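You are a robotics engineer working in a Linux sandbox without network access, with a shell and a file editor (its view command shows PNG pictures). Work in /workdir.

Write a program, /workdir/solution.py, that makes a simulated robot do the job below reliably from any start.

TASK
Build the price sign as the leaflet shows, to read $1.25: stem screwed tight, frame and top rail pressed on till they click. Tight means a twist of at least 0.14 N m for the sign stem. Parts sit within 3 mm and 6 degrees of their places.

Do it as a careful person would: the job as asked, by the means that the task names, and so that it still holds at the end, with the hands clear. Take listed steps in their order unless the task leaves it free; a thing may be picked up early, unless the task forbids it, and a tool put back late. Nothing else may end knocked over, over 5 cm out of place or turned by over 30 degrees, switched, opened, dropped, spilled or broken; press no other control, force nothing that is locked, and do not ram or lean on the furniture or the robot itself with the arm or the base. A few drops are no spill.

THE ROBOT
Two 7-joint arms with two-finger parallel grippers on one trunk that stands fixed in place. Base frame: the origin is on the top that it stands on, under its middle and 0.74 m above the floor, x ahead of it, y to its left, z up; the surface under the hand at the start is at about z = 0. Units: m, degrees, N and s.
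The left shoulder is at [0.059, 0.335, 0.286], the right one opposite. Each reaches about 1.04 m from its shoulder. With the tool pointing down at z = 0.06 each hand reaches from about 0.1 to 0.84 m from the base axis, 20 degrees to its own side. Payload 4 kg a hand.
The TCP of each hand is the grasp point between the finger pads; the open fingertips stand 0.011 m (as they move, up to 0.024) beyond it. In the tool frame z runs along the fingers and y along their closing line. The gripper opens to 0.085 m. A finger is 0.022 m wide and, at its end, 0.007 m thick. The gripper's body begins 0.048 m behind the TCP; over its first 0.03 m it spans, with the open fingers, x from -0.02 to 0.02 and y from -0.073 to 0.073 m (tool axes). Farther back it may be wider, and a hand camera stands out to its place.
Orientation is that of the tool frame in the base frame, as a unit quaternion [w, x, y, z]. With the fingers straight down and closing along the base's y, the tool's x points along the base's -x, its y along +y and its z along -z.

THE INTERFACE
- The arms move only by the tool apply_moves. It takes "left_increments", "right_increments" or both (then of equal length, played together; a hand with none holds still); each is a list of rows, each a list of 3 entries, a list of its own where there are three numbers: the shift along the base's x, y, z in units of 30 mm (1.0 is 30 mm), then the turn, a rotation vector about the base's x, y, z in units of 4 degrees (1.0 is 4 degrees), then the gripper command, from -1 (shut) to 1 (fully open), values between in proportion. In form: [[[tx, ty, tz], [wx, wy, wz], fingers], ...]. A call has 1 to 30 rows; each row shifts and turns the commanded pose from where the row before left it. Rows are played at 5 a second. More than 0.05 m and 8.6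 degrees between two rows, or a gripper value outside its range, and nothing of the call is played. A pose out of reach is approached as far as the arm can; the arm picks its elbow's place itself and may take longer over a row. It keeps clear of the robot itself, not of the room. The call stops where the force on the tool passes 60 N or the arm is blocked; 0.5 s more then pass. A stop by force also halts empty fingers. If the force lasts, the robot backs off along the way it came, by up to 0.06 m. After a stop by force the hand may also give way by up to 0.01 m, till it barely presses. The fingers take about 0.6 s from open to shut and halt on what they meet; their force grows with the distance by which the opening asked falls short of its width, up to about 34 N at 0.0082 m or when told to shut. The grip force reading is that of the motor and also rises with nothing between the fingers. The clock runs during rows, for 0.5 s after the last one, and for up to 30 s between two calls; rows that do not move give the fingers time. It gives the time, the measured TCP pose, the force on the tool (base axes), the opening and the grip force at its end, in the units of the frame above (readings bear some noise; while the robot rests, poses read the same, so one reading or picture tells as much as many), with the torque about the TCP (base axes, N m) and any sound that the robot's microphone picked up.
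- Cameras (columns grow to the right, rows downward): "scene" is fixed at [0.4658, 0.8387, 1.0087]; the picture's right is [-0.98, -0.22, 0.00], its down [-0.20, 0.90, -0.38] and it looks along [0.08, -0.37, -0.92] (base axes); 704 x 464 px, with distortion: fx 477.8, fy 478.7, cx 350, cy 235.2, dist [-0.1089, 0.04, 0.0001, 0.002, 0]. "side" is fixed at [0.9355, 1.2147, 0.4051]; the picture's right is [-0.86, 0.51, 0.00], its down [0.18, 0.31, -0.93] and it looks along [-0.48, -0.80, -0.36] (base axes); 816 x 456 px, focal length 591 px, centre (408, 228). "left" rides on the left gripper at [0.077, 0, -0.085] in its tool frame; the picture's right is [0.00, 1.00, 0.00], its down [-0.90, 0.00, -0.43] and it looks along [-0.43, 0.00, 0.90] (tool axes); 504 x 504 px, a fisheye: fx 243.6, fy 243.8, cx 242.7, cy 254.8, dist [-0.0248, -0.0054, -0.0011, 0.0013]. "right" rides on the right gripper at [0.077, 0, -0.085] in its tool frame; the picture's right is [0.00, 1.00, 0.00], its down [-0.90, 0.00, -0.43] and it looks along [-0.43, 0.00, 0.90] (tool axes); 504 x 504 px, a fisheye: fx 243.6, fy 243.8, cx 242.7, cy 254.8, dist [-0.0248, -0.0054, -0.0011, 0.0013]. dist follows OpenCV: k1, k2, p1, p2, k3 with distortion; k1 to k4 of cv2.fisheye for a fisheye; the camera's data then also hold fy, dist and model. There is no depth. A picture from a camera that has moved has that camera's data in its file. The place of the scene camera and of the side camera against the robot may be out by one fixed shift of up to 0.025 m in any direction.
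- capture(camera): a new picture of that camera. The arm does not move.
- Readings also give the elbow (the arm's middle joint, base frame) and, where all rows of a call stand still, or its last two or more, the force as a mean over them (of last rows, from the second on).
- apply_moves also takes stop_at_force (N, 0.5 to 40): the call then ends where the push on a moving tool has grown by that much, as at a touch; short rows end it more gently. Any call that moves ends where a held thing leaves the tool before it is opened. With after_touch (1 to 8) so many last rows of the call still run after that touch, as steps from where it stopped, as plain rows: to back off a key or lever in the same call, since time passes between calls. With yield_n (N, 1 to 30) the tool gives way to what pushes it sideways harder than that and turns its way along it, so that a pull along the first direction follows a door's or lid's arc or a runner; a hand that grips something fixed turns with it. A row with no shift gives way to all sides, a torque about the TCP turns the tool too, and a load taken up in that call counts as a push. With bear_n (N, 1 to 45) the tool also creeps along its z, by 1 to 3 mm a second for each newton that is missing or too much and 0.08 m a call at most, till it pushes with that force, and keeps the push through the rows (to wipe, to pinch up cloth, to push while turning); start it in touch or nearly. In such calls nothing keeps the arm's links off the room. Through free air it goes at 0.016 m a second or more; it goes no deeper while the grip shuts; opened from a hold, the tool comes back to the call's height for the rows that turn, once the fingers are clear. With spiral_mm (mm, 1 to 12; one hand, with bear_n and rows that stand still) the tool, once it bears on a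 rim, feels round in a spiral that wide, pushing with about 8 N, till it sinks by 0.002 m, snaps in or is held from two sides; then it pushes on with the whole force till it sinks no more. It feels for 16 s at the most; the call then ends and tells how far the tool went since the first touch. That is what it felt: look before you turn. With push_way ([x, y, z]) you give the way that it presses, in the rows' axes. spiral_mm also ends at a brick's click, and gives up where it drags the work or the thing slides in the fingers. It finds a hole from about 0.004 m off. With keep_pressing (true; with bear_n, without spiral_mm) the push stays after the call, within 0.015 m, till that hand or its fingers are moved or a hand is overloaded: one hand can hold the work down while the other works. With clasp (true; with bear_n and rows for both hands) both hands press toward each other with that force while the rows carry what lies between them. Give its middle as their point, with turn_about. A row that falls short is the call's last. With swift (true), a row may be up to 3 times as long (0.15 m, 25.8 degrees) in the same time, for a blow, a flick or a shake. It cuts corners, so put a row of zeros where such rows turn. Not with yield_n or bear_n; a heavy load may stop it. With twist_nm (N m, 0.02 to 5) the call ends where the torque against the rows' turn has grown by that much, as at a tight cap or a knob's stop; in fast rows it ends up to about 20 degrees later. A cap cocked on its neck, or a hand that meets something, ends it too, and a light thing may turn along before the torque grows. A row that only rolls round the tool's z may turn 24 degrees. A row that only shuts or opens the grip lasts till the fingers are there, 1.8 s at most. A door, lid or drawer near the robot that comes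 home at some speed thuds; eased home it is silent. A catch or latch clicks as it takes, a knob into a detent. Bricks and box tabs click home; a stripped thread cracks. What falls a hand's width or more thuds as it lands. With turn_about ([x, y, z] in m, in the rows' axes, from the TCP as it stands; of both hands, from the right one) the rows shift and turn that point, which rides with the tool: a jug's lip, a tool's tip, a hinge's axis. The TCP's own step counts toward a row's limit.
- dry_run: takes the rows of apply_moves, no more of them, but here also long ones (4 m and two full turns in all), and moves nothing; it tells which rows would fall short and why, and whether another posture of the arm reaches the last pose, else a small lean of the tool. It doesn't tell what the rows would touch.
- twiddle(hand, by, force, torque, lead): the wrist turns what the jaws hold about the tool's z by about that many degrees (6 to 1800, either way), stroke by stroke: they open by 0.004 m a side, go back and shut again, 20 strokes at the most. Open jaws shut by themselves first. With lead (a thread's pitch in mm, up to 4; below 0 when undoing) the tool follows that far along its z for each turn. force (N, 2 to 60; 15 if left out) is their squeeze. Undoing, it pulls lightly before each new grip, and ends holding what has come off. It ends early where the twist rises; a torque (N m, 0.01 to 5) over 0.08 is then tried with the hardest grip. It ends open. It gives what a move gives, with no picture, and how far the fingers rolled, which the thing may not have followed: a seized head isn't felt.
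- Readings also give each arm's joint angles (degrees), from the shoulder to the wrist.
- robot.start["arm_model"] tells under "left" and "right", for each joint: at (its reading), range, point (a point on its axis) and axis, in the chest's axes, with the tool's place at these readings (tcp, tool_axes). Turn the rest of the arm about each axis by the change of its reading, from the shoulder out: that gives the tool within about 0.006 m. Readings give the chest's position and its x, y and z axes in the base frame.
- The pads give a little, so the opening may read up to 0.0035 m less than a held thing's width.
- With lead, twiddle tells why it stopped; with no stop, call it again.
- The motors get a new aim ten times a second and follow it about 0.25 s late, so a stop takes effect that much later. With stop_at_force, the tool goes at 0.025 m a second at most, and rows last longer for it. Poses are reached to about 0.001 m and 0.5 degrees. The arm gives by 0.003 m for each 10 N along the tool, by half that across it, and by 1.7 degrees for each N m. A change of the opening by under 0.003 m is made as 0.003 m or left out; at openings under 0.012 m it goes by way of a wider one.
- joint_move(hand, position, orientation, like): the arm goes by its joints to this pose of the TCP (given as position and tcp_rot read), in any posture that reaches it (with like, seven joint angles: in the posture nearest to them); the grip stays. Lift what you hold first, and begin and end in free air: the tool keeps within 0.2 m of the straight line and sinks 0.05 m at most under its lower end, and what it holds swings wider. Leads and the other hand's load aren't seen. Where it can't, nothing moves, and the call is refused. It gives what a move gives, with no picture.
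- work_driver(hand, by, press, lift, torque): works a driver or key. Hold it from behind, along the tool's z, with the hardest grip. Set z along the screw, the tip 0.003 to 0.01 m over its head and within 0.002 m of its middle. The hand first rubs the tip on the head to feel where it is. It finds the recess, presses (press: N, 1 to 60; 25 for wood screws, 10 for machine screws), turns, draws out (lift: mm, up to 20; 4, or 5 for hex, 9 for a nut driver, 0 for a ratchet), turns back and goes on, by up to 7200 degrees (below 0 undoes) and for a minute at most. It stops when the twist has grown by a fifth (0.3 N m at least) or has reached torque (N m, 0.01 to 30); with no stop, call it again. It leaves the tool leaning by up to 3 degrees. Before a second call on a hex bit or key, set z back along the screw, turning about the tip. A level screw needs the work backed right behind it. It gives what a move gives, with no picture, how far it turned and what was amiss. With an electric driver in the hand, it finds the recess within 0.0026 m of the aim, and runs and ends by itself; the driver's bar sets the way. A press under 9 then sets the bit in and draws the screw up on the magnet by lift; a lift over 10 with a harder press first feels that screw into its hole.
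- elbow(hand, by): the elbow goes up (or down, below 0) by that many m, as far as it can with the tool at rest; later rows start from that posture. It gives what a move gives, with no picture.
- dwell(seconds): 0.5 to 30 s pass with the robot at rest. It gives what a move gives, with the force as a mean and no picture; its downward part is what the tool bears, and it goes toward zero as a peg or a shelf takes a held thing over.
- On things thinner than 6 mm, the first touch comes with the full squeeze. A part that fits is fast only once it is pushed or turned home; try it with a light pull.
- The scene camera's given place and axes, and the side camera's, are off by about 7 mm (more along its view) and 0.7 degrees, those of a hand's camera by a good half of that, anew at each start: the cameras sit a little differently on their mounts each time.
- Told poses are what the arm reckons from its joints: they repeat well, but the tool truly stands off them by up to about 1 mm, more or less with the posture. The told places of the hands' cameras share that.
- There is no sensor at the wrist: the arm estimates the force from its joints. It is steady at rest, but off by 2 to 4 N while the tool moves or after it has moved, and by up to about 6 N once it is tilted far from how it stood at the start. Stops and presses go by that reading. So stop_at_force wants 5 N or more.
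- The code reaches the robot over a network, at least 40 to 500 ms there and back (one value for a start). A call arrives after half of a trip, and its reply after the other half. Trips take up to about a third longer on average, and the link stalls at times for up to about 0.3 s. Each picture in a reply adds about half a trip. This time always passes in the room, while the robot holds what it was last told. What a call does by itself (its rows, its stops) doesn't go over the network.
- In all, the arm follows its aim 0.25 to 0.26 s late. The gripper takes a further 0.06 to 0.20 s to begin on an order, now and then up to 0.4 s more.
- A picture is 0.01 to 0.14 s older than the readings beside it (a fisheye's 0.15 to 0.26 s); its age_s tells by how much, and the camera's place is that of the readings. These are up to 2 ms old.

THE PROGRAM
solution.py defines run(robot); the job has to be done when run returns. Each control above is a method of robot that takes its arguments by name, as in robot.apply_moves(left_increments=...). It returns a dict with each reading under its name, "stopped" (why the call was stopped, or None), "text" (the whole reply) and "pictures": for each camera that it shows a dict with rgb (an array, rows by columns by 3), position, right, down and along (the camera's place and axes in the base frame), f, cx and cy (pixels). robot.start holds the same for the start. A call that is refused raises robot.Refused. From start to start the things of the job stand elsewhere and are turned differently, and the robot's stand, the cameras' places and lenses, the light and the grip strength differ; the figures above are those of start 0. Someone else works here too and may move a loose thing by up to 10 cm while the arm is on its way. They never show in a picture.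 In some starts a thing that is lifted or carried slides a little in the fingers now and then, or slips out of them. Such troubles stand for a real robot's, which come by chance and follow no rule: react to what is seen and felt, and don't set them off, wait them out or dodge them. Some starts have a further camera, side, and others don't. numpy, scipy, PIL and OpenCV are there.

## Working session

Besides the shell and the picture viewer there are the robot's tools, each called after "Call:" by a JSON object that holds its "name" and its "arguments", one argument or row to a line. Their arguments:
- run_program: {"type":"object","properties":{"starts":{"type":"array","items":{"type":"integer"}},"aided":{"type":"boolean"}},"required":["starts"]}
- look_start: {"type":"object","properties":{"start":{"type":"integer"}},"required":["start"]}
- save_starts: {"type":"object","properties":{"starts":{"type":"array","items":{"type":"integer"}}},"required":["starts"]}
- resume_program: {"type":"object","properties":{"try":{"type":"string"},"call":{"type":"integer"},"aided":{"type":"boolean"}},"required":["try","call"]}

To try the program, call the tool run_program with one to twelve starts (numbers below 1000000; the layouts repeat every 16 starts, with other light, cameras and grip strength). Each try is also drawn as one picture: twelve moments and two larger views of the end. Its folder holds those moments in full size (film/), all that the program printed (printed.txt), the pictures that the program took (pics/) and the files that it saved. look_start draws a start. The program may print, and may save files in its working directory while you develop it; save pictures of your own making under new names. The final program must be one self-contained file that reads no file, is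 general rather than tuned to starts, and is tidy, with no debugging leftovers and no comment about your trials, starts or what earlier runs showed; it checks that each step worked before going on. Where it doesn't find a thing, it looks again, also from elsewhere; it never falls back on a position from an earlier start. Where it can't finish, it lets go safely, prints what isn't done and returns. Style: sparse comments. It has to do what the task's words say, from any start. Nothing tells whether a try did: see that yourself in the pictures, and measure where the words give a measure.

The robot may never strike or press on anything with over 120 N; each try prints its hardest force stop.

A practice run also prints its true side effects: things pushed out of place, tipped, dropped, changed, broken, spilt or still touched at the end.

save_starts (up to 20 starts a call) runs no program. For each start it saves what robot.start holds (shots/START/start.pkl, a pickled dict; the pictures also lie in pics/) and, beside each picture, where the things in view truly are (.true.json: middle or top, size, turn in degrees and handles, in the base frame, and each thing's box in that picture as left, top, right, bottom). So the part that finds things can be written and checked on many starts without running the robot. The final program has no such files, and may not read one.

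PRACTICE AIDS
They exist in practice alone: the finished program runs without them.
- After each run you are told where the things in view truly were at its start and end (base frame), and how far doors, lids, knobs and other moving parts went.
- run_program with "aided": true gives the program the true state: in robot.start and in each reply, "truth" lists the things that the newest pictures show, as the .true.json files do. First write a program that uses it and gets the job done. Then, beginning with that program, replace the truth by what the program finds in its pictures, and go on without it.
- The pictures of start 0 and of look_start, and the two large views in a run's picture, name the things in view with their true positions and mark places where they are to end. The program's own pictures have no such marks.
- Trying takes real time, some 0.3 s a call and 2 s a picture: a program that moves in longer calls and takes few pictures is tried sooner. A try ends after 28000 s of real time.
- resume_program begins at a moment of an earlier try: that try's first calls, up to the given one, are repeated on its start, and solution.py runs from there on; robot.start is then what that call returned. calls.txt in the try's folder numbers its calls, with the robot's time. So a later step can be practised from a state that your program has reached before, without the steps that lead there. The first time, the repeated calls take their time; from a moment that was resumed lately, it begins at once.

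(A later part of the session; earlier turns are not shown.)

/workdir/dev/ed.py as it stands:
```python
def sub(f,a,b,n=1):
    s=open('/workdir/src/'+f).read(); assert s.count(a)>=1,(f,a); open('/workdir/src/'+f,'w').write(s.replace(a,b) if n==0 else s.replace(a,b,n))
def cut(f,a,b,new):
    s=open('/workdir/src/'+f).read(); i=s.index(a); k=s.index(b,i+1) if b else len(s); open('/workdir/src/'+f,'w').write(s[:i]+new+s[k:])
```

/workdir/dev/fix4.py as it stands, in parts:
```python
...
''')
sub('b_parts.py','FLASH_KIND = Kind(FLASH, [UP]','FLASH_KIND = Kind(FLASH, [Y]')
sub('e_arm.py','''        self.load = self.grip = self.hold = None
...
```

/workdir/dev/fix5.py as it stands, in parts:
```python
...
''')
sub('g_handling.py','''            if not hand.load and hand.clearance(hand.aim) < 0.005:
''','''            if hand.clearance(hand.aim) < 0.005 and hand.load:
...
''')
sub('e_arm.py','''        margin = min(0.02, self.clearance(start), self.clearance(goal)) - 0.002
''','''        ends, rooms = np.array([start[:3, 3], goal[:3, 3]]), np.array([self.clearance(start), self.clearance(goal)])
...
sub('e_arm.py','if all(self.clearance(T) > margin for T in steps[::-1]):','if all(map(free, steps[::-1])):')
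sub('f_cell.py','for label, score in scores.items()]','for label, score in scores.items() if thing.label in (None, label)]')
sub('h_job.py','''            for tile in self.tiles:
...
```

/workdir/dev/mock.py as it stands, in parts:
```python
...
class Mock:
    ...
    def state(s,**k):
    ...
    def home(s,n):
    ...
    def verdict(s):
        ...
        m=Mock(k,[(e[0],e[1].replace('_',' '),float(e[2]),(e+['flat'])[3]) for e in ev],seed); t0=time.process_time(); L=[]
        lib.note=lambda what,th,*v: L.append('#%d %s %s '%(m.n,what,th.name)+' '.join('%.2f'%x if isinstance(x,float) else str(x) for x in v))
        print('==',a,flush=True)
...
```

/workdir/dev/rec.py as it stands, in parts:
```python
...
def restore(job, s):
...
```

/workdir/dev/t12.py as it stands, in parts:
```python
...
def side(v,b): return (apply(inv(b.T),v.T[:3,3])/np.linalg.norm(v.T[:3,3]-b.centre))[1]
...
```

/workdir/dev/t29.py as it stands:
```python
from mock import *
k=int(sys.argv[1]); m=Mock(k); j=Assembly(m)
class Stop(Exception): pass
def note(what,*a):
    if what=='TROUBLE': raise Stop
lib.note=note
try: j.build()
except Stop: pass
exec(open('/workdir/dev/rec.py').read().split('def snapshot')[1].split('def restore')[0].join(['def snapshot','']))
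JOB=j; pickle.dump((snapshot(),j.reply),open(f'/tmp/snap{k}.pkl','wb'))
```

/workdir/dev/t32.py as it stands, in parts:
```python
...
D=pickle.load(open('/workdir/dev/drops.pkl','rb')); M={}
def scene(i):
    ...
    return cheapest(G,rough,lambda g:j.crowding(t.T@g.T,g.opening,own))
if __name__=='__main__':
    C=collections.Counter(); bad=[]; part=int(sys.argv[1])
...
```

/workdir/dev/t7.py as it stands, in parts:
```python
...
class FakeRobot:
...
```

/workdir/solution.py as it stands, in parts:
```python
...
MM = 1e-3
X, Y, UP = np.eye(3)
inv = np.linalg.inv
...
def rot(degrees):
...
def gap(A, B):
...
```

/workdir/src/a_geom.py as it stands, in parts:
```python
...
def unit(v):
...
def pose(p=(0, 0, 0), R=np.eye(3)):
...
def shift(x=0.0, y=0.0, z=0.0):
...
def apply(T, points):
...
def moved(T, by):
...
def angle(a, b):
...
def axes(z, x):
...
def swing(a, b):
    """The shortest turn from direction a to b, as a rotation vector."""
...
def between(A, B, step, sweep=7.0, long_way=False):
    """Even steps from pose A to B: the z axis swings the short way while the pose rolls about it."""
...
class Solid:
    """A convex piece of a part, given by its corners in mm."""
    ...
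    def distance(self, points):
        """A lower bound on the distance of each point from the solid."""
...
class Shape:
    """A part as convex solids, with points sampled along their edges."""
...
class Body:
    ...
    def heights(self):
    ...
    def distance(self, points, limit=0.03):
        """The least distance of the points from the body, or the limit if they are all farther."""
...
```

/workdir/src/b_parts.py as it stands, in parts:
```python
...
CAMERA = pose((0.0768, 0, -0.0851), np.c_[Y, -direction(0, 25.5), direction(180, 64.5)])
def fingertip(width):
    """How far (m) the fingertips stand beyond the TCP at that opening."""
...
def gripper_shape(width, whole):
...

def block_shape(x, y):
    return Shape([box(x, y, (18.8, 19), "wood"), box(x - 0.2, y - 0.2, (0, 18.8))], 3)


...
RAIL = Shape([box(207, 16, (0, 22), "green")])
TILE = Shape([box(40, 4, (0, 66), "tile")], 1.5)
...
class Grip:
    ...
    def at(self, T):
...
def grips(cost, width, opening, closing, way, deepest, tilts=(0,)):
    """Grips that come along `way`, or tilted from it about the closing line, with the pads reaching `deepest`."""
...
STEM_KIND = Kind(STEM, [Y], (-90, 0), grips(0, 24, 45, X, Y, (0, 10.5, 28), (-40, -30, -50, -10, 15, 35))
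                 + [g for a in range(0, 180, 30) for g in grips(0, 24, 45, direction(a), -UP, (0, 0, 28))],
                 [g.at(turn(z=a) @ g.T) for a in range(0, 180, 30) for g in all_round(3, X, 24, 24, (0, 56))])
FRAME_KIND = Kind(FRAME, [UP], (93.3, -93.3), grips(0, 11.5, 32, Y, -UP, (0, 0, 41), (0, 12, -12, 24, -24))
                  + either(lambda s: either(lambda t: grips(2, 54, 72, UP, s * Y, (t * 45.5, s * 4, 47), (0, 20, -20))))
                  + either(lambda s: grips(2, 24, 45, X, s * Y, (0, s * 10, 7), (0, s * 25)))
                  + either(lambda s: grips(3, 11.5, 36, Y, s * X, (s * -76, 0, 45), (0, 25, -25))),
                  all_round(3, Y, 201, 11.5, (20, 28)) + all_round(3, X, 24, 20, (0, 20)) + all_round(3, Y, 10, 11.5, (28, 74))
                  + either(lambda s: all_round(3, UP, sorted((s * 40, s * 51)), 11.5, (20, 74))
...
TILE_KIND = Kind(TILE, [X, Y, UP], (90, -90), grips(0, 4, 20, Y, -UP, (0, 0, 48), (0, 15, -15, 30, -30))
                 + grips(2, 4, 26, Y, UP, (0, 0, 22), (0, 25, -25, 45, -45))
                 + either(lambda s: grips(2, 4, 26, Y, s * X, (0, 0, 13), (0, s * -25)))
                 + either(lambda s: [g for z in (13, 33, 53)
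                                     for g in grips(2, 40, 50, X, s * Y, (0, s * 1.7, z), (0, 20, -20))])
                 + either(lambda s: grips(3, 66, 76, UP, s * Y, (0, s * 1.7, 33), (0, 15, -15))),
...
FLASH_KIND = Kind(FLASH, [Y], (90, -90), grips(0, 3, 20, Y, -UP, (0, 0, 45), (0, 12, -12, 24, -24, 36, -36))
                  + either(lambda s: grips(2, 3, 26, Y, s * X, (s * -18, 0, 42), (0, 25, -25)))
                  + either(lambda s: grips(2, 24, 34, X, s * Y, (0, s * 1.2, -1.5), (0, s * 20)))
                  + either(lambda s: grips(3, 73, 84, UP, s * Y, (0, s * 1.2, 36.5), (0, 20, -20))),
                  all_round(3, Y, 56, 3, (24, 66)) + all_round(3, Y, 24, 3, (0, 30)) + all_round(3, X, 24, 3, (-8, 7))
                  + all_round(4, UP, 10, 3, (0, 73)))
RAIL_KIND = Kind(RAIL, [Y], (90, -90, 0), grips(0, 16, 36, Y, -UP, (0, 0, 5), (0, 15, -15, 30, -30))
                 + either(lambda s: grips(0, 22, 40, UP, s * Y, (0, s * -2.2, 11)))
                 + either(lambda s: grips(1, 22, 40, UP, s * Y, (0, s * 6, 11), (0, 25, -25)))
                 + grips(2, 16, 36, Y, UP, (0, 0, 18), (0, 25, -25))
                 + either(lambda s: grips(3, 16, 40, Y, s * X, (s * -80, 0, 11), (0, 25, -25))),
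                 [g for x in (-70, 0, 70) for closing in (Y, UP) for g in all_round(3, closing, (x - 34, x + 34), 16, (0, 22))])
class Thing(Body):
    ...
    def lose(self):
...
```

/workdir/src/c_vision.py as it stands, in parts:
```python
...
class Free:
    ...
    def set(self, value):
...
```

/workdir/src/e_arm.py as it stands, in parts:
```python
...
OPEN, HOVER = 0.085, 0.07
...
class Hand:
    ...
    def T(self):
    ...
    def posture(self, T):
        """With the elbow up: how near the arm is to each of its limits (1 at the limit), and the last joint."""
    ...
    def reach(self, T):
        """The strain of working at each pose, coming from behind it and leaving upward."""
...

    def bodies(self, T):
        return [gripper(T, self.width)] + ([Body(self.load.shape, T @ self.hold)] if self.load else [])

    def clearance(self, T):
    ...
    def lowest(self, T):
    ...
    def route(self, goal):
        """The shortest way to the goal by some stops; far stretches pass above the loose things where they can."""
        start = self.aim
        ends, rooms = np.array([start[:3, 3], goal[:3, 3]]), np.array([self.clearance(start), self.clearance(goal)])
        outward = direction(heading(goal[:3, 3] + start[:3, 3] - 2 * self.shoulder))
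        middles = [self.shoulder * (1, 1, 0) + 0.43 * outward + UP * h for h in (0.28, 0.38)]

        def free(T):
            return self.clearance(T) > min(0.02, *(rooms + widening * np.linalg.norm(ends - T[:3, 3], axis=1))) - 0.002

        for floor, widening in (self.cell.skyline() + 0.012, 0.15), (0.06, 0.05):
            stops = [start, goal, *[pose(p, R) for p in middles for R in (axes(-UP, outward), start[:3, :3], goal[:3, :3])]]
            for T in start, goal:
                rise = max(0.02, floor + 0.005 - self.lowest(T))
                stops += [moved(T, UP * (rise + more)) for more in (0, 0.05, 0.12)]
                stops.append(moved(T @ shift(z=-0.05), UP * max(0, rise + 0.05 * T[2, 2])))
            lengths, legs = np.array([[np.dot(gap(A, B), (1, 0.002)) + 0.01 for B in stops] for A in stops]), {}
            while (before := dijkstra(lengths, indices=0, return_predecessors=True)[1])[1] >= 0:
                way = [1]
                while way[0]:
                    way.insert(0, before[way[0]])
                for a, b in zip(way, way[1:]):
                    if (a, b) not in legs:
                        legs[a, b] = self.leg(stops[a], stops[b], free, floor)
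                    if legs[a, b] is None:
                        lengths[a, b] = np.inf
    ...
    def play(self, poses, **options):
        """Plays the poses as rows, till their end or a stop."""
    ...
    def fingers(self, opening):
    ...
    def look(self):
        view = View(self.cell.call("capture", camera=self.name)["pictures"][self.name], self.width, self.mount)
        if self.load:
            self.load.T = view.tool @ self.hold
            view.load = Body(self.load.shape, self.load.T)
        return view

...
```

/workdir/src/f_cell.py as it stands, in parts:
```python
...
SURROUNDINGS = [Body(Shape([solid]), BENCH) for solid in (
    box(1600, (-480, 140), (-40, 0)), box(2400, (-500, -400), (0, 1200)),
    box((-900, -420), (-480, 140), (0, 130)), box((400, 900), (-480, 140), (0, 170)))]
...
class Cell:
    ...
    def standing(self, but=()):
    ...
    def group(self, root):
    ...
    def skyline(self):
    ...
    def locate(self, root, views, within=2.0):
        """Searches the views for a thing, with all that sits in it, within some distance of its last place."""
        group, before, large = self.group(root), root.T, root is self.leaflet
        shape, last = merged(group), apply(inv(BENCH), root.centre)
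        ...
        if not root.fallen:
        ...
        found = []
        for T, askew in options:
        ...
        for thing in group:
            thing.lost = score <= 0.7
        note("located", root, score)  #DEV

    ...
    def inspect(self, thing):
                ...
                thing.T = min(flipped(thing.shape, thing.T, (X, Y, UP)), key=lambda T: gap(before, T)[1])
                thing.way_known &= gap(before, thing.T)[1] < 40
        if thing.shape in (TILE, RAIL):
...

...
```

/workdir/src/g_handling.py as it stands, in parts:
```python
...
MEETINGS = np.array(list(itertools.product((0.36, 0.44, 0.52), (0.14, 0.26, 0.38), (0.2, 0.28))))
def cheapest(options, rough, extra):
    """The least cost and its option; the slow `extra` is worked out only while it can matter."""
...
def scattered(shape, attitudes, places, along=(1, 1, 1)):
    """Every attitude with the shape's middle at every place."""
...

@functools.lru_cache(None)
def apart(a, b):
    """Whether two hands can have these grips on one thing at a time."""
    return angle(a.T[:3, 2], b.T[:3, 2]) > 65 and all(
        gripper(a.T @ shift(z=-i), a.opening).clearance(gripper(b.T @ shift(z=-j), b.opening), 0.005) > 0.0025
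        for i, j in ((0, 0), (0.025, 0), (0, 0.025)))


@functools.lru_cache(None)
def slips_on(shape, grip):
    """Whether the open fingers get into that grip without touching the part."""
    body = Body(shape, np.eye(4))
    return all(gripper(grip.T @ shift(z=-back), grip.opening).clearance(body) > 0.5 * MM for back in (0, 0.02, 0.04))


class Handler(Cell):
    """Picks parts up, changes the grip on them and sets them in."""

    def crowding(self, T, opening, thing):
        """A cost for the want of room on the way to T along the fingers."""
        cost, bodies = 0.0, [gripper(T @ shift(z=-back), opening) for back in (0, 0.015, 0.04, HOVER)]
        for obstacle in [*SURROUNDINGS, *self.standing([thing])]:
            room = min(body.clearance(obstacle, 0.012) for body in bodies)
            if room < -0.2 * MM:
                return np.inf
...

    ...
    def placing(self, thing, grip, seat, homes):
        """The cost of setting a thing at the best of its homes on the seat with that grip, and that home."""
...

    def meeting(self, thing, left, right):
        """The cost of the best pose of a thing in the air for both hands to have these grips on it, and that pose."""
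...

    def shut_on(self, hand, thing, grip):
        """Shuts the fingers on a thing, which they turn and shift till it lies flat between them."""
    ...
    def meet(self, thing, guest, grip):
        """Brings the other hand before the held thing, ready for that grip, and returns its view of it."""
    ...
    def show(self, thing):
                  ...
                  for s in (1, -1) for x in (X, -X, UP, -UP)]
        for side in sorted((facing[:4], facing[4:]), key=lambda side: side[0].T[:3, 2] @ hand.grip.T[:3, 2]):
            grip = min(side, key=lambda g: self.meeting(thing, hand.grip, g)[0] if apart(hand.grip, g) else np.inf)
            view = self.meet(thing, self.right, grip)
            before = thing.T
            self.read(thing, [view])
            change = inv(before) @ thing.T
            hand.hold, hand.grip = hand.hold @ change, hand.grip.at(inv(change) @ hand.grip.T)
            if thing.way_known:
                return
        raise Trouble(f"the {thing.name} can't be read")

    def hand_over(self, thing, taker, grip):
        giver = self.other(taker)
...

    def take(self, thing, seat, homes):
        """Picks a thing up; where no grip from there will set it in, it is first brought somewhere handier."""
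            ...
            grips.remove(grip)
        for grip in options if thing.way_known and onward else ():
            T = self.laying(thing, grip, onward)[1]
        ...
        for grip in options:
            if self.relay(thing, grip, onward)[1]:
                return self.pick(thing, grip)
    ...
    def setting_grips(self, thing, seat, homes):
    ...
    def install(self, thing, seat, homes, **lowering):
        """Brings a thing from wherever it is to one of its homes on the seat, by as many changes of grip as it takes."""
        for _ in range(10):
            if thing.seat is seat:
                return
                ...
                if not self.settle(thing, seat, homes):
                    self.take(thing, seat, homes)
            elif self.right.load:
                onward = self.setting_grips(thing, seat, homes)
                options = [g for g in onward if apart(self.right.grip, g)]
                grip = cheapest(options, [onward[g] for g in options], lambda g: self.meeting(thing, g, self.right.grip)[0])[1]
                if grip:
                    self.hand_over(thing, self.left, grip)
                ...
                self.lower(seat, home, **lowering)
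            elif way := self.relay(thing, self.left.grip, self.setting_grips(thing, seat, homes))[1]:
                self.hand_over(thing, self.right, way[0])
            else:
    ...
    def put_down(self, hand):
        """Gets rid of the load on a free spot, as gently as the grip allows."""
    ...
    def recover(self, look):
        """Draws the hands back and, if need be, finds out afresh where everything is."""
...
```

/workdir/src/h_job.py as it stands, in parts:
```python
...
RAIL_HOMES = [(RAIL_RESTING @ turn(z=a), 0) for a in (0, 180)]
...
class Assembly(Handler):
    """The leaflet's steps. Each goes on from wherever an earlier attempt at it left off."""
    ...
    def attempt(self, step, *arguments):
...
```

```bash
cd /workdir/dev; python - <<'E'
from ed import *
sub('f_cell.py','thing.lost = score <= 0.7','thing.lost = bool(score <= 0.7)')
sub('f_cell.py','thing.way_known &= gap(before, thing.T)[1] < 40','thing.way_known &= gap(before, thing.T)[1] < 40')
E
for s in 1 3 8 15; do grep "read tile" ../runs/018_start$s/notes.txt | grep -v "^#1[23] " | sed -E 's/ ERR.*//; s/read tile //' | tr '\n' '|'; echo; done;  (OMP_NUM_THREADS=1 python mock.py 9 3 > /tmp/m9.txt 2>&1 &) ; OMP_NUM_THREADS=1 python mock.py 13 0; grep -h "yaw" /tmp/mock_13.txt /tmp/mock_0.txt; cat /tmp/m9.txt
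```

```text
#111 $: $ 0.96 0.18 0.00|#134 $: $ 0.96 0.37 0.00|#136 1.: 1. 0.93 0.48 0.36|#158 1.: 1. 0.95 0.34 0.28|#160 2: 2 0.94 0.57 0.55|#183 2: 2 0.94 0.54 0.49|#185 5: 5 0.95 0.73 0.46|#208 5: 5 0.93 0.70 0.35|
#111 $: $ 0.96 0.13 0.00|#133 $: $ 0.95 0.39 0.00|#135 1.: 1. 0.93 0.44 0.35|#157 1.: 1. 0.94 0.33 0.30|#159 2: 2 0.95 0.56 0.55|#182 2: 2 0.92 0.54 0.49|#184 5: 5 0.95 0.72 0.43|#206 5: 5 0.93 0.68 0.35|
#103 $: $ 0.94 0.30 0.00|#128 $: $ 0.96 0.48 0.00|#130 1.: 1. 0.44 0.27 0.11|#142 1.: 2 0.37 0.27 0.22|#147 1.: 1. 0.67 0.42 0.41|#162 1.: 1. 0.91 0.30 0.28|#164 2: 2 0.93 0.56 0.54|#186 2: 2 0.92 0.54 0.51|#188 5: 5 0.95 0.73 0.46|#210 5: 5 0.93 0.67 0.33|
#137 $: $ 0.96 0.18 0.00|#331 $: $ 0.96 0.35 0.00|#333 1.: 1. 0.92 0.47 0.34|#355 1.: 1. 0.93 0.33 0.28|#357 2: 2 0.94 0.57 0.55|#379 2: 2 0.93 0.54 0.48|#381 5: 5 0.94 0.72 0.43|#406 5: 5 0.91 0.67 0.35|
== 13
  MOCK BUMP left rail 243
The sign is built.
   OK [] calls 273 pics 62 sim 637 cpu 123
== 0
  MOCK BUMP left rail 219
The sign is built.
   OK [] calls 249 pics 60 sim 563 cpu 77
#56 yaw frame 0 0.49 0.52 0.64 0.43 0.44 4.76
#56 yaw frame 15 0.77 0.56 0.62 0.45 0.46 4.26
#56 yaw frame -15 0.78 0.51 0.66 0.43 0.43 4.81
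#56 yaw frame 30 1.89 0.62 0.61 0.47 0.50 1.13
#56 yaw frame 0 0.49 0.52 0.79 0.52 0.48 0.50
== 9
Trouble: the left arm has no free way
Trouble: the left arm has no free way
  MOCK BUMP left rail 222
The sign is built.
   OK [] calls 252 pics 62 sim 564 cpu 134
== 3
```

```bash
cd /workdir/dev; grep -n -B3 TROUBLE /tmp/mock_9.txt; OMP_NUM_THREADS=1 python t29.py 9; cat > t30.py <<'E'
from replay import *
def load(k):
    st,rep=pickle.load(open(f'/tmp/snap{k}.pkl','rb')); j=Assembly(FakeRobot(rep)); restore(j,st); return j
j=load(9); h=j.left; print(h.aim,h.posture(h.aim),h.load.name); home=j.placing(j.rail,h.grip,j.frame,RAIL_HOMES); G=j.frame.T@shift(z=.035)@home[1]@inv(h.hold); print(G,h.posture(G),h.clearance(G),h.clearance(h.aim))
leg=h.leg
def L(A,B,free,floor):
    r=leg(A,B,free,floor); S=between(A,B,.028); u,j7=h.posture(np.array([A,*S]))
    if n[0]<14: print(A[:3,3],B[:3,3],floor,r is not None,u.max(0),'low %.3f'%min(h.lowest(T) for T in [A,*S]),'cl %.3f'%min(h.clearance(T) for T in S))
    n[0]+=1; return r
n=[0]; h.leg=L; print(h.route(G) is None,n)
E
python t30.py
```

```text
147-#192 follow rail 1.00 -0.02 0.00 0.23 0.00 -0.00 0.00
148-#195 grip rail 22.00 -0.00 -0.00 0.50 -0.00 0.00 0.00
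149-#195 lift rail 0.00 0.00 65.00
150:#197 TROUBLE foot the left arm has no free way
151:#197 TROUBLE foot the left arm has no free way
Trouble: the left arm has no free way
[[ 0.97  0.24 -0.    0.66]
 [ 0.24 -0.97 -0.    0.69]
 [-0.   -0.   -1.    0.1 ]
 [ 0.    0.    0.    1.  ]] (array([0.95, 0.  , 0.46, 0.1 , 0.  ]), np.float64(16.775895124725974)) rail
[[-0.71  0.    0.7   0.49]
 [-0.7   0.   -0.71  0.59]
 [ 0.   -1.    0.    0.22]
 [ 0.    0.    0.    1.  ]] (array([0.08, 0.57, 0.84, 0.72, 0.  ]), np.float64(-118.09626186823951)) 0.025500000000051967 0.014299999641317725
[0.66 0.69 0.1 ] [0.49 0.59 0.22] 0.1952999999999998 False [0.95 0.57 0.84 1.07 0.  ] low 0.058 cl -0.015
[0.66 0.69 0.1 ] [0.49 0.59 0.26] 0.1952999999999998 False [0.95 0.57 0.86 1.08 0.  ] low 0.065 cl -0.013
[0.66 0.69 0.1 ] [0.45 0.63 0.26] 0.1952999999999998 False [0.95 0.55 0.94 1.08 0.  ] low 0.065 cl -0.008
[0.66 0.69 0.1 ] [0.66 0.69 0.23] 0.1952999999999998 False [1.12 0.   1.01 0.1  0.  ] low 0.065 cl 0.011
[0.66 0.69 0.1 ] [0.66 0.69 0.23] 0.1952999999999998 False [1.12 0.   1.01 0.1  0.  ] low 0.065 cl 0.011
[0.66 0.69 0.1 ] [0.49 0.59 0.31] 0.1952999999999998 False [0.95 0.58 0.9  1.08 0.  ] low 0.065 cl -0.008
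[0.66 0.69 0.1 ] [0.66 0.69 0.28] 0.1952999999999998 False [1.21 0.   1.09 0.1  0.  ] low 0.065 cl 0.011
[0.66 0.69 0.1 ] [0.43 0.55 0.28] 0.1952999999999998 False [0.95 0.   0.46 0.1  0.22] low 0.065 cl -0.007
[0.66 0.69 0.1 ] [0.43 0.55 0.28] 0.1952999999999998 False [0.95 0.53 0.87 1.07 0.  ] low 0.065 cl -0.016
[0.66 0.69 0.1 ] [0.43 0.55 0.28] 0.1952999999999998 False [0.95 0.   0.46 0.1  0.22] low 0.065 cl -0.007
[0.66 0.69 0.1 ] [0.66 0.69 0.35] 0.1952999999999998 False [1.35 0.   1.19 0.1  0.  ] low 0.065 cl 0.011
[0.66 0.69 0.1 ] [0.49 0.59 0.38] 0.1952999999999998 False [0.95 0.6  0.95 1.09 0.  ] low 0.065 cl 0.001
[0.66 0.69 0.1 ] [0.43 0.55 0.38] 0.1952999999999998 False [0.95 0.   0.61 0.1  0.26] low 0.065 cl -0.008
[0.66 0.69 0.1 ] [0.43 0.55 0.38] 0.1952999999999998 False [0.95 0.56 0.98 1.08 0.  ] low 0.065 cl -0.008
True [30]
```

```bash
cd /workdir/dev; python - <<'E'
from ed import *
sub('e_arm.py','''                stops += [moved(T, UP * (rise + more)) for more in (0, 0.05, 0.12)]
''','''                inward = unit((self.shoulder - T[:3, 3]) * (1, 1, 0))
                stops += [moved(T, UP * (rise + more) + inward * back)
                          for more, back in ((0, 0), (0.05, 0), (0.12, 0), (0, 0.055), (0.12, 0.11))]
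''')
E
python t30.py | tail -4
cat > t34.py <<'E'
"""whole recovery from the simulated drops; -p: perfect vision"""
from t32 import *
perfect='-p' in sys.argv
def prepare(i):
    k,n,Ts,cls=D[i]; m=Mock(k,seed=i); M[k]=m; j,t=scene(i); j.robot=m
    for a,T in Ts.items(): m.B[a].T=T
    for h in j.hands: m.T[h.name]=h.aim=h.waiting
    j.reply.update(m.state())
    for x in j.things:
        x.way_known=True
        if x is t: continue
        if x.shape is TILE and x.T[2,3]>.05: x.seat=j.frame
        elif x is j.stem and x.T[2,2]>.9: x.seat=j.foot
        elif x is j.frame and x.T[2,3]>.05: x.seat=j.foot
        elif x is j.rail and x.T[2,3]>.05: x.seat=j.frame
    t.lose(); t.askew=False; t.T=moved(t.T,UP*.1)
    if perfect:
        def truth(x):
            x.T=m.B[x.name].T; x.lost=bool(x.heights[0]<-.01); x.askew=bool(min(abs(x.heights[0]),abs(x.heights[0]-.019))>.0007 or min(abs(x.T[2,:3]-r[2,:3]*s).max() for r in x.kind.rests for s in(1,-1))>.02) and x.seat is None
            if x is j.stem and x.seat is None and abs(x.T[2,2])<.99: x.T=pose(x.T[:3,3],axes(x.T[:3,2],np.cross(UP,x.T[:3,2]))); x.askew=bool(abs(x.T[2,2])>.03 or x.heights[0]>.001)
        cap=m.capture; m.capture=lambda camera:{'pictures':{camera:None},'stopped':None}
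        for h in j.hands: h.look=lambda h=h:h
        def match(root,*a,**k):
            for x in j.group(root): truth(x)
            return 1
        j.match=match; j.locate=lambda r,*a:match(r); j.adjust=lambda x,*a:(truth(x),1)[1]; j.check_hold=lambda h,v:None; j.choose_attitude=match
        def read(x,views):
            if x.shape is RAIL or any(angle(apply(h.T,CAMERA[:3,3])-x.centre,-m.B[x.name].T[:3,1])<72 for h in views): x.way_known=True
        j.read=read; lib.fit=lambda b,*a:{b[0]:[True]*99}
    return m,j,t
import lib
FIT=lib.fit
if __name__=='__main__':
    A=[a for a in sys.argv[1:] if a!='-p']; I=[int(a) for a in A] if ':' not in A[0] else range(len(D))[slice(*map(int,A[0].split(':')))]
    import io,contextlib
    for i in I:
        if D[i][3]=='floor': continue
        m,j,t=prepare(i); L=[]; t0=time.process_time()
        lib.note=lambda what,th,*v: L.append('#%d %s %s '%(m.n,what,th.name)+' '.join('%.2f'%x if isinstance(x,float) else str(x) for x in v))
        for f in 'drag lay put_down hand_over show pick'.split():
            setattr(j,f,lambda *a,f=f,g=getattr(j,f):(L.append('>'+f),g(*a))[1])
        step=(j.fit_tile,t.label) if t.shape is TILE else (getattr(j,'fit_'+t.name),)
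        with contextlib.redirect_stdout(io.StringIO()) as o:
            try: j.recover(True); ok=j.attempt(*step)
            except Exception: ok=None; print(''.join(traceback.format_exc().splitlines(True)[-4:]))
        good=t.name.replace('tile ','') not in m.verdict()
        open(f'/tmp/drop_{i}.txt','w').write('\n'.join(L)+'\n'+o.getvalue())
        out=[l.strip().replace('Trouble: ','T:').replace('MOCK ','') for l in o.getvalue().splitlines() if 'BUMP left rail' not in l or t.name!='rail']
        print(i,t.name,D[i][3],'OK' if ok and good else 'FAIL',' '.join(l[1:] for l in L if l[0]=='>')[:70],'cpu%.0f'%(time.process_time()-t0),'|'.join(dict.fromkeys(out))[:200],flush=True)
E
(OMP_NUM_THREADS=1 timeout 560 python t34.py -p 0:400:2 > /tmp/d0.txt 2>&1 &) ; OMP_NUM_THREADS=1 timeout 550 python t34.py -p 1:400:2 > /tmp/d1.txt 2>&1; cat /tmp/d0.txt /tmp/d1.txt | sort -n | cut -c1-230
```

```text
[0.66 0.69 0.1 ] [0.56 0.64 0.35] 0.1952999999999998 False [0.95 0.   0.88 0.1  0.  ] low 0.065 cl -0.000
[0.66 0.69 0.1 ] [0.43 0.55 0.28] 0.1952999999999998 False [0.95 0.   0.46 0.1  0.22] low 0.065 cl -0.007
[0.66 0.69 0.1 ] [0.66 0.69 0.35] 0.1952999999999998 False [1.35 0.   1.19 0.1  0.  ] low 0.065 cl 0.011
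True [38]
0 stem bench flat OK pick lay pick cpu5 
1 stem bench flat OK pick lay pick cpu5 
2 stem bench lean OK pick lay pick cpu5 
3 frame raised edge OK pick cpu3 
4 frame raised edge OK pick cpu3 
5 frame bench lean OK pick hand_over hand_over cpu65 
6 tile $ bench lean OK pick show hand_over hand_over cpu126 
7 tile $ raised edge OK pick show cpu72 
8 tile 1. bench flat OK pick show hand_over hand_over cpu311 
9 tile 1. raised lean OK pick show hand_over hand_over cpu97 
10 tile 2 bench lean OK pick lay pick cpu7 
12 tile 5 raised edge OK pick show cpu75 
```

```bash
cd /workdir/dev; python - <<'E'
from ed import *
cut('e_arm.py','''            for T in start, goal:
                rise''','''            lengths, legs''','''            for T in start, goal:
                out = unit((T[:3, 3] - self.shoulder) * (1, 1, 0))
                for A in T, T @ shift(z=-0.05), pose(T[:3, 3], rot(0.3 * swing(T[:3, 2], out)) @ T[:3, :3]):
                    stops.append(moved(A, UP * max(0.02, floor + 0.005 - self.lowest(A))))
                stops += [moved(stops[-3], by) for by in (0.05 * UP, 0.12 * UP, -0.055 * out)] + [moved(stops[-1], 0.12 * UP)]
''')
sub('e_arm.py','''    def bodies(self, T):''','''    @functools.lru_cache(None)
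    def offering(self, shape, grip):
        """For each pose in the air where the hands may meet on a part: the strain of that grip, and how far it points left."""
        T = meeting_poses(shape) @ grip.T
        return self.reach(T), T[:, 1, 2]

    def bodies(self, T):''') if 0 else None
sub('g_handling.py','''@functools.lru_cache(None)
def apart(a, b):''','''@functools.lru_cache(None)
def midair(shape):
    return scattered(shape, pose(R=Rotation.random(900, random_state=0).as_matrix()), MEETINGS)


@functools.lru_cache(None)
def offering(hand, shape, grip):
    """For each pose of a part in midair: the hand's strain with that grip on it, and how far the tool points left."""
    T = midair(shape) @ grip.T
    return hand.reach(T), T[:, 1, 2]


@functools.lru_cache(None)
def apart(a, b):''')
cut('g_handling.py','    def meeting(self','    def shut_on','''    def meeting_strain(self, thing, left, right):
        (a, a_leftward), (b, b_leftward) = offering(self.left, thing.shape, left), offering(self.right, thing.shape, right)
        return np.where(a_leftward < b_leftward - 0.8, a + b, np.inf)

    def meeting(self, thing, left, right):
        """The cost of the best pose of a thing in the air for both hands to have these grips on it, and that pose."""
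        return cheapest(midair(thing.shape), self.meeting_strain(thing, left, right) if apart(left, right) else [],
                        lambda T: 5 * sum(self.crowding(moved(T, -UP * 0.03) @ g.T, OPEN, thing) for g in (left, right)))

    def relay(self, thing, first, onward):
        """The right hand's best grip to take a thing from the left hand's and give it back for an onward one, or None."""
        ways = [(g, last) for g in thing.kind.usual if apart(first, g) for last in onward]
        strains = [sum(self.meeting_strain(thing, left, g).min() for left in (first, last)) for g, last in ways]

        def extra(k):
            g, last = ways[k]
            return self.meeting(thing, last, g)[0] + self.meeting(thing, first, g)[0] - strains[k] if apart(last, g) else np.inf

        k = cheapest(range(len(ways)), [g.cost + onward[last] + s for (g, last), s in zip(ways, strains)], extra)[1]
        return None if k is None else ways[k][0]

''')
sub('g_handling.py','if self.relay(thing, grip, onward)[1]:','if self.relay(thing, grip, onward):')
sub('g_handling.py','''            elif way := self.relay(thing, self.left.grip, self.setting_grips(thing, seat, homes))[1]:
                self.hand_over(thing, self.right, way[0])''','''            elif grip := self.relay(thing, self.left.grip, self.setting_grips(thing, seat, homes)):
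                self.hand_over(thing, self.right, grip)''')
sub('g_handling.py','''                options = [g for g in onward if apart(self.right.grip, g)]
                grip = cheapest(options, [onward[g] for g in options], lambda g: self.meeting(thing, g, self.right.grip)[0])[1]
''','''                grip = cheapest(list(onward), list(onward.values()), lambda g: self.meeting(thing, g, self.right.grip)[0])[1]
''')
sub('g_handling.py','key=lambda g: self.meeting(thing, hand.grip, g)[0] if apart(hand.grip, g) else np.inf)','key=lambda g: self.meeting(thing, hand.grip, g)[0])')
E
python t30.py | tail -3;  OMP_NUM_THREADS=1 timeout 500 python -m cProfile -s cumtime t34.py -p 8 | grep -E "OK|FAIL|src/" | head -30 | cut -c1-150
```

```text
[0.66 0.69 0.1 ] [0.43 0.55 0.28] 0.1952999999999998 False [0.95 0.53 0.87 1.07 0.  ] low 0.065 cl -0.016
[0.66 0.69 0.1 ] [0.43 0.55 0.28] 0.1952999999999998 False [0.95 0.   0.46 0.1  0.22] low 0.065 cl -0.007
True [42]
8 tile 1. bench flat OK pick show hand_over hand_over cpu52 
```

```bash
cd /workdir/dev; sed -i 's/if n\[0\]<14:/if floor<.1 and n[0]<60:/' t30.py; python t30.py | tail -22 | cut -c1-130;  OMP_NUM_THREADS=1 timeout 500 python -m cProfile -s cumtime t34.py -p 8 | grep -E "OK|FAIL|[a-h]_[a-z]*.py" | head -24 | cut -c1-120
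```

```text
[0.66 0.69 0.1 ] [0.49 0.59 0.22] 0.06 False [0.95 0.57 0.84 1.07 0.  ] low 0.058 cl -0.015
[0.66 0.69 0.1 ] [0.61 0.66 0.12] 0.06 False [0.95 0.   0.46 0.1  0.  ] low 0.065 cl -0.003
[0.66 0.69 0.1 ] [0.66 0.69 0.12] 0.06 False [0.97 0.   0.53 0.1  0.  ] low 0.065 cl 0.011
[0.66 0.69 0.1 ] [0.49 0.59 0.24] 0.06 False [0.95 0.57 0.85 1.07 0.  ] low 0.065 cl -0.013
[0.66 0.69 0.1 ] [0.66 0.69 0.14] 0.06 False [0.95 0.   0.68 0.1  0.  ] low 0.063 cl 0.010
[0.66 0.69 0.1 ] [0.66 0.69 0.17] 0.06 False [1.02 0.   0.73 0.1  0.  ] low 0.065 cl 0.011
[0.66 0.69 0.1 ] [0.66 0.69 0.17] 0.06 False [1.02 0.   0.73 0.1  0.  ] low 0.065 cl 0.011
[0.66 0.69 0.1 ] [0.49 0.59 0.24] 0.06 False [0.95 0.71 0.62 1.07 0.  ] low 0.063 cl -0.017
[0.66 0.69 0.1 ] [0.45 0.63 0.24] 0.06 False [0.95 0.54 0.93 1.07 0.  ] low 0.065 cl -0.009
[0.66 0.69 0.1 ] [0.66 0.69 0.24] 0.06 False [1.13 0.   1.02 0.1  0.  ] low 0.065 cl 0.011
[0.66 0.69 0.1 ] [0.49 0.59 0.29] 0.06 False [0.95 0.58 0.88 1.08 0.  ] low 0.065 cl -0.008
[0.66 0.69 0.1 ] [0.44 0.56 0.24] 0.06 False [0.95 0.53 0.83 1.08 0.  ] low 0.065 cl -0.018
[0.66 0.69 0.1 ] [0.66 0.69 0.26] 0.06 False [0.95 0.   0.46 0.1  0.  ] low 0.065 cl 0.010
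[0.66 0.69 0.1 ] [0.43 0.55 0.28] 0.06 False [0.95 0.   0.46 0.1  0.22] low 0.065 cl -0.007
[0.66 0.69 0.1 ] [0.43 0.55 0.28] 0.06 False [0.95 0.53 0.87 1.07 0.  ] low 0.065 cl -0.016
[0.66 0.69 0.1 ] [0.49 0.59 0.36] 0.06 False [0.95 0.6  0.94 1.08 0.  ] low 0.065 cl -0.001
[0.66 0.69 0.1 ] [0.43 0.55 0.28] 0.06 False [0.95 0.   0.46 0.1  0.22] low 0.065 cl -0.007
[0.66 0.69 0.1 ] [0.49 0.59 0.36] 0.06 False [0.95 0.71 0.63 1.09 0.  ] low 0.065 cl -0.001
[0.66 0.69 0.1 ] [0.43 0.55 0.38] 0.06 False [0.95 0.   0.61 0.1  0.26] low 0.065 cl -0.008
[0.66 0.69 0.1 ] [0.43 0.55 0.38] 0.06 False [0.95 0.56 0.98 1.08 0.  ] low 0.065 cl -0.008
[0.66 0.69 0.1 ] [0.43 0.55 0.38] 0.06 False [0.95 0.   0.61 0.1  0.26] low 0.065 cl -0.008
True [42]
8 tile 1. bench flat OK pick show hand_over hand_over cpu69 
        1    0.000    0.000   68.028   68.028 h_job.py:160(attempt)
        1    0.000    0.000   68.028   68.028 h_job.py:133(fit_tile)
        1    0.000    0.000   67.855   67.855 g_handling.py:313(install)
  286/249    0.050    0.000   57.932    0.233 g_handling.py:11(cheapest)
     9325    0.426    0.000   57.144    0.006 g_handling.py:59(crowding)
   345681    1.868    0.000   56.283    0.000 a_geom.py:205(clearance)
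   408110    0.291    0.000   54.921    0.000 g_handling.py:63(<genexpr>)
       44    0.001    0.000   54.640    1.242 g_handling.py:114(meeting)
     4360    0.017    0.000   54.287    0.012 g_handling.py:117(<lambda>)
    13080    0.167    0.000   54.239    0.004 g_handling.py:117(<genexpr>)
        2    0.005    0.003   44.375   22.187 g_handling.py:119(relay)
   311020   11.391    0.000   40.040    0.000 a_geom.py:199(distance)
       24    0.000    0.000   40.010    1.667 g_handling.py:124(extra)
        1    0.000    0.000   26.553   26.553 g_handling.py:278(take)
  1315914   18.388    0.000   18.663    0.000 a_geom.py:45(apply)
        1    0.000    0.000   10.236   10.236 g_handling.py:249(show)
        4    0.000    0.000    7.910    1.978 g_handling.py:255(<lambda>)
        5    0.000    0.000    4.591    0.918 g_handling.py:324(<lambda>)
     2204    0.726    0.000    4.484    0.002 g_handling.py:110(meeting_strain)
        3    0.000    0.000    4.247    1.416 g_handling.py:230(meet)
     3240    0.006    0.000    4.217    0.001 g_handling.py:122(<genexpr>)
      292    0.157    0.001    4.208    0.014 e_arm.py:55(reach)
   230903    1.929    0.000    3.944    0.000 a_geom.py:144(distance)
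```

```bash
cd /workdir/dev; python - <<'E'
from ed import *
sub('b_parts.py','''def block_shape(x, y):''','''@functools.lru_cache(None)
def swept_gripper(width, way):
    """The room that the gripper takes as it comes that far (m) along its fingers."""
    return Shape([Solid(np.r_[s.corners, s.corners - UP * way] / MM) for s in gripper_shape(width, True).solids])


def block_shape(x, y):''')
cut('g_handling.py','        cost, bodies = 0.0','            if room <','''        cost, body = 0.0, Body(swept_gripper(round(opening, 3), HOVER), T)
        for obstacle in [*SURROUNDINGS, *self.standing([thing])]:
            room = body.clearance(obstacle, 0.012)
''')
cut('g_handling.py','    body = Body(shape, np.eye(4))','class Handler','''    return Body(swept_gripper(round(grip.opening, 3), HOVER), grip.T).clearance(Body(shape, np.eye(4))) > 0.5 * MM


''')
sub('g_handling.py','''lambda T: 5 * sum(self.crowding(moved(T, -UP * 0.03) @ g.T, OPEN, thing) for g in (left, right)))''','''lambda T: np.inf if any(self.crowding(moved(T, -UP * 0.03) @ g.T, OPEN, thing) for g in (left, right)) else 0)''')
sub('e_arm.py','''min(0.02, *(rooms + widening * np.linalg.norm(ends - T[:3, 3], axis=1))) - 0.002''','''min(margin, *(rooms - 0.002 + 0.08 * np.linalg.norm(ends - T[:3, 3], axis=1)))''')
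sub('e_arm.py','''        for floor, widening in (self.cell.skyline() + 0.012, 0.15), (0.06, 0.05):''','''        for margin, floor in itertools.product((0.018, 0.007), (self.cell.skyline() + 0.012, 0.06)):''')
E
python t30.py | tail -1; (OMP_NUM_THREADS=1 timeout 560 python t34.py -p 0:400:2 > /tmp/d0.txt 2>&1 &) ; OMP_NUM_THREADS=1 timeout 550 python t34.py -p 1:400:2 > /tmp/d1.txt 2>&1; cat /tmp/d0.txt /tmp/d1.txt | sort -n | sed 's/hand_over/HO/g; s/the //g' | cut -c1-200
```

```text
False [79]
0 stem bench flat OK pick lay pick cpu4 
1 stem bench flat OK pick lay pick cpu4 
2 stem bench lean OK pick lay pick cpu4 
3 frame raised edge OK pick cpu2 
4 frame raised edge OK pick cpu2 
5 frame bench lean OK pick HO HO cpu6 
6 tile $ bench lean OK pick show HO HO cpu9 
7 tile $ raised edge OK pick show cpu8 
8 tile 1. bench flat OK pick show HO HO cpu21 
9 tile 1. raised lean OK pick show HO HO cpu10 
10 tile 2 bench lean OK pick lay pick cpu5 
11 tile 2 bench lean FAIL pick pick pick pick pick pick pick pick cpu26 BUMP left foot 16|T:fingers missed tile 2
12 tile 5 raised edge OK pick show cpu10 
13 tile 5 raised edge OK pick show cpu10 
14 rail bench edge OK pick HO HO cpu9 
16 rail bench lean FAIL drag cpu4 File "/workdir/src/e_arm.py", line 190, in press|reply = self.play(poses or [self.aim] * 6, bear_n=force, push_way=[0, 0, -1], **options)|^^^^^^^^^^^^^^^^^^^^^^^|Valu
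18 flash bench flat FAIL drag cpu8 File "/workdir/src/e_arm.py", line 190, in press|reply = self.play(poses or [self.aim] * 6, bear_n=force, push_way=[0, 0, -1], **options)|^^^^^^^^^^^^^^^^^^^^^^^|Val
20 stem bench flat OK pick HO HO cpu8 
22 stem raised lean OK pick HO HO cpu8 
24 frame raised edge OK pick cpu2 
26 tile $ bench edge FAIL drag cpu3 File "/workdir/src/e_arm.py", line 190, in press|reply = self.play(poses or [self.aim] * 6, bear_n=force, push_way=[0, 0, -1], **options)|^^^^^^^^^^^^^^^^^^^^^^^|Va
28 tile 1. raised edge OK pick show cpu10 
30 tile 2 bench lean OK pick show HO HO cpu22 
32 tile 5 bench flat OK pick show HO HO cpu16 
34 rail bench flat OK pick lay pick cpu7 
36 rail bench flat OK pick cpu3 
38 flash bench lean FAIL drag cpu8 File "/workdir/src/e_arm.py", line 190, in press|reply = self.play(poses or [self.aim] * 6, bear_n=force, push_way=[0, 0, -1], **options)|^^^^^^^^^^^^^^^^^^^^^^^|Val
40 stem bench flat OK pick lay pick cpu4 
42 stem bench flat OK pick lay pick cpu4 
44 frame bench flat FAIL pick lay pick lay pick lay pick lay pick lay pick lay pick lay pick la cpu103 T:no grip on frame will set it in
46 tile $ raised edge OK pick show cpu7 
48 tile 1. raised flat OK pick show HO HO cpu23 
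50 tile 2 raised flat FAIL pick show show show show show show show show cpu31 T:hands can't meet at tile 2
52 tile 5 bench edge OK pick show HO HO cpu6 
54 rail bench flat OK pick cpu3 
56 rail bench flat OK pick cpu2 
58 flash bench lean OK pick HO HO cpu7 
60 stem bench flat OK pick lay pick cpu4 
62 stem bench flat OK pick HO HO cpu6 
64 frame raised flat OK pick HO HO cpu8 
66 tile $ raised flat OK pick lay pick cpu6 
68 tile 1. raised edge OK pick show cpu10 
70 tile 2 bench lean OK pick show HO HO cpu22 
72 tile 5 raised edge OK pick show cpu10 
74 rail raised edge OK pick cpu2 
76 rail bench flat OK pick cpu3 
78 flash raised flat FAIL pick pick pick pick pick pick pick pick cpu22 BUMP left fitting block 14|BUMP left flash 14|T:fingers missed flash
80 stem bench flat OK pick HO HO cpu6 
82 stem bench flat OK pick HO HO cpu7 
84 frame raised edge OK pick cpu2 
86 tile $ bench flat OK pick cpu3 
88 tile 1. bench flat OK pick lay pick cpu6 
90 tile 2 raised flat OK pick show HO HO cpu31 
92 tile 5 raised flat OK pick show HO HO cpu26 
96 rail bench flat OK pick cpu4 
```

```bash
cd /workdir/dev; python - <<'E'
from ed import *
sub('e_arm.py','self.play(poses or [self.aim] * 6,','self.play([self.aim] * 6 if poses is None else poses,')
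cut('g_handling.py','        for side in sorted((facing','    def hand_over','''        for side in sorted((facing[:4], facing[4:]), key=lambda side: side[0].T[:3, 2] @ hand.grip.T[:3, 2]):
            grip = cheapest(side, np.zeros(4), lambda g: self.meeting(thing, hand.grip, g)[0])[1]
            view, before = self.meet(thing, self.right, grip) if grip else hand.look(), thing.T
            self.read(thing, [view])
            change = inv(before) @ thing.T
            hand.hold, hand.grip = hand.hold @ change, hand.grip.at(inv(change) @ hand.grip.T)
            if thing.way_known:
                return
        self.put_down(hand)

''')
sub('g_handling.py','    def take(self, thing, seat, homes):','    def take(self, thing, seat, homes, may_lay):')
sub('g_handling.py','if thing.way_known and onward else ()','if may_lay and thing.way_known and onward else ()')
sub('g_handling.py','        for _ in range(10):\n            if thing.seat is seat','        for turns in range(12):\n            if thing.seat is seat')
sub('g_handling.py','self.take(thing, seat, homes)','self.take(thing, seat, homes, turns < 2)')
E
head -12 /tmp/drop_11.txt | grep -v follow; head -12 /tmp/drop_78.txt| grep -v follow; timeout 100 python -X faulthandler -c "
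import faulthandler,sys; faulthandler.dump_traceback_later(60,exit=True); sys.argv=['t34.py','-p','15']; __name__='__main__'; exec(open('t34.py').read())" 2>&1 | head -20
```

```text
>pick
#16 grip tile 2 0.00 0.00 0.00 0.50 -0.00 0.00 -0.00
#18 TROUBLE foot the fingers missed the tile 2
>pick
#31 grip tile 2 0.00 0.00 0.00 0.50 -0.00 0.00 -0.00
#33 TROUBLE foot the fingers missed the tile 2
>pick
#51 grip tile 2 0.00 0.00 0.00 0.50 -0.00 0.00 -0.00
#53 TROUBLE foot the fingers missed the tile 2
>pick
#14 grip flash 0.00 -0.00 -0.00 0.50 -0.00 0.00 0.00
#16 TROUBLE foot the fingers missed the flash
>pick
#25 grip flash 0.00 -0.00 -0.00 0.50 0.00 0.00 -0.00
#27 TROUBLE foot the fingers missed the flash
>pick
#41 grip flash 0.00 -0.00 -0.00 0.50 -0.00 0.00 -0.00
#43 TROUBLE foot the fingers missed the flash
Timeout (0:01:00)!
Thread 0x00007f9e71ec4780 (most recent call first):
  File "/workdir/src/a_geom.py", line 28 in rotvec
  File "/workdir/src/a_geom.py", line 65 in gap
  File "/workdir/src/e_arm.py", line 97 in route
  File "/workdir/src/e_arm.py", line 221 in look_from
  File "/workdir/src/f_cell.py", line 119 in survey
  File "/workdir/src/g_handling.py", line 419 in recover
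  File "/workdir/src/h_job.py", line 164 in attempt
  File "<string>", line 44 in <module>
  File "<string>", line 2 in <module>
```

```bash
cd /workdir/dev; cat > t35.py <<'E'
from t34 import *
def overlap(shape,g):
    out=[]
    for s in(-1,1):
        P=apply(g.T,np.array([(x*MM,s*(g.width/2-1.2*MM),fingertip(g.width)-z*MM) for x in np.arange(-10.75,11,.5) for z in np.arange(.25,37,.5)]))
        out.append((np.min([so.distance(P) for so in shape.solids],0)<0).sum()/4)
    return min(out)
for K,n in ((TILE_KIND,'tile'),(FLASH_KIND,'flash'),(FRAME_KIND,'frame'),(RAIL_KIND,'rail'),(STEM_KIND,'stem')):
    A=np.array([(g.width*1000,overlap(K.shape,g),g.cost<3) for g in K.grips[::2] if g.cost<3 or slips_on(K.shape,g)])
    print(n,[(round(w),int(u),int(((A[:,0]==w)&(A[:,2]==u)).sum()),np.quantile(A[(A[:,0]==w)&(A[:,2]==u),1],(0,.25,.5)).round().tolist()) for w,u in sorted(set(map(tuple,A[:,[0,2]])))])
E
python t35.py; cat > t36.py <<'E'
from t34 import *
m,j,t=prepare(int(sys.argv[1]))
class Stop(Exception): pass
def note(what,th,*a):
    print(what,th.name,*a) if what not in('follow',) else 0
    if what=='TROUBLE': raise Stop
lib.note=note
try: j.recover(True); j.attempt(*((j.fit_tile,t.label) if t.shape is TILE else (getattr(j,'fit_'+t.name),)))
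except Stop: pass
for h in j.hands: print(h.name,h.load and h.load.name,h.aim,h.posture(h.aim),h.clearance(h.aim))
E
timeout 200 python t36.py 15 -p
```

```text
tile [(4, 0, 108, [124.0, 194.0, 216.0]), (4, 1, 14, [318.0, 334.0, 396.0]), (40, 0, 72, [14.0, 16.0, 17.0]), (40, 1, 18, [22.0, 22.0, 22.0]), (66, 0, 78, [14.0, 16.0, 18.0])]
flash [(3, 0, 216, [124.0, 242.0, 358.0]), (3, 1, 13, [292.0, 325.0, 464.0]), (24, 0, 27, [0.0, 0.0, 2.0]), (24, 1, 4, [0.0, 0.0, 12.0]), (73, 0, 42, [0.0, 0.0, 0.0])]
frame [(11, 0, 46, [60.0, 90.0, 123.0]), (12, 0, 253, [37.0, 102.0, 132.0]), (12, 1, 5, [249.0, 249.0, 307.0]), (24, 0, 15, [52.0, 59.0, 64.0]), (24, 1, 4, [145.0, 145.0, 163.0]), (54, 0, 44, [11.0, 18.0, 22.0]), (54, 1, 12, [15.0, 17.0, 20.0])]
rail [(16, 0, 190, [118.0, 195.0, 226.0]), (16, 1, 8, [292.0, 315.0, 323.0]), (22, 0, 186, [85.0, 195.0, 216.0]), (22, 1, 8, [132.0, 203.0, 227.0])]
stem [(24, 0, 648, [40.0, 52.0, 66.0]), (24, 1, 12, [218.0, 225.0, 258.0])]
grip rail 16.500000000000238 5.551115123125783e-14 0.0 0.5000000000000004 -4.7202347915190665e-12 9.028807919904204e-13 -7.935739575054934e-12
lift rail 0.0 0.0 65.0
Trouble: the left arm has no free way
TROUBLE foot the left arm has no free way
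left rail [[ 0.9  -0.44 -0.    0.55]
 [-0.44 -0.9  -0.    0.54]
 [ 0.    0.   -1.    0.1 ]
 [ 0.    0.    0.    1.  ]] (array([0.18, 0.  , 0.19, 0.3 , 0.  ]), np.float64(48.80970546153033)) 0.008284474583772194
right None [[ 1.    0.   -0.    0.3 ]
 [ 0.   -1.   -0.   -0.04]
 [ 0.    0.   -1.    0.3 ]
 [ 0.    0.    0.    1.  ]] (array([0.06, 0.  , 0.25, 0.31, 0.38]), np.float64(51.211822028981175)) 0.03
```

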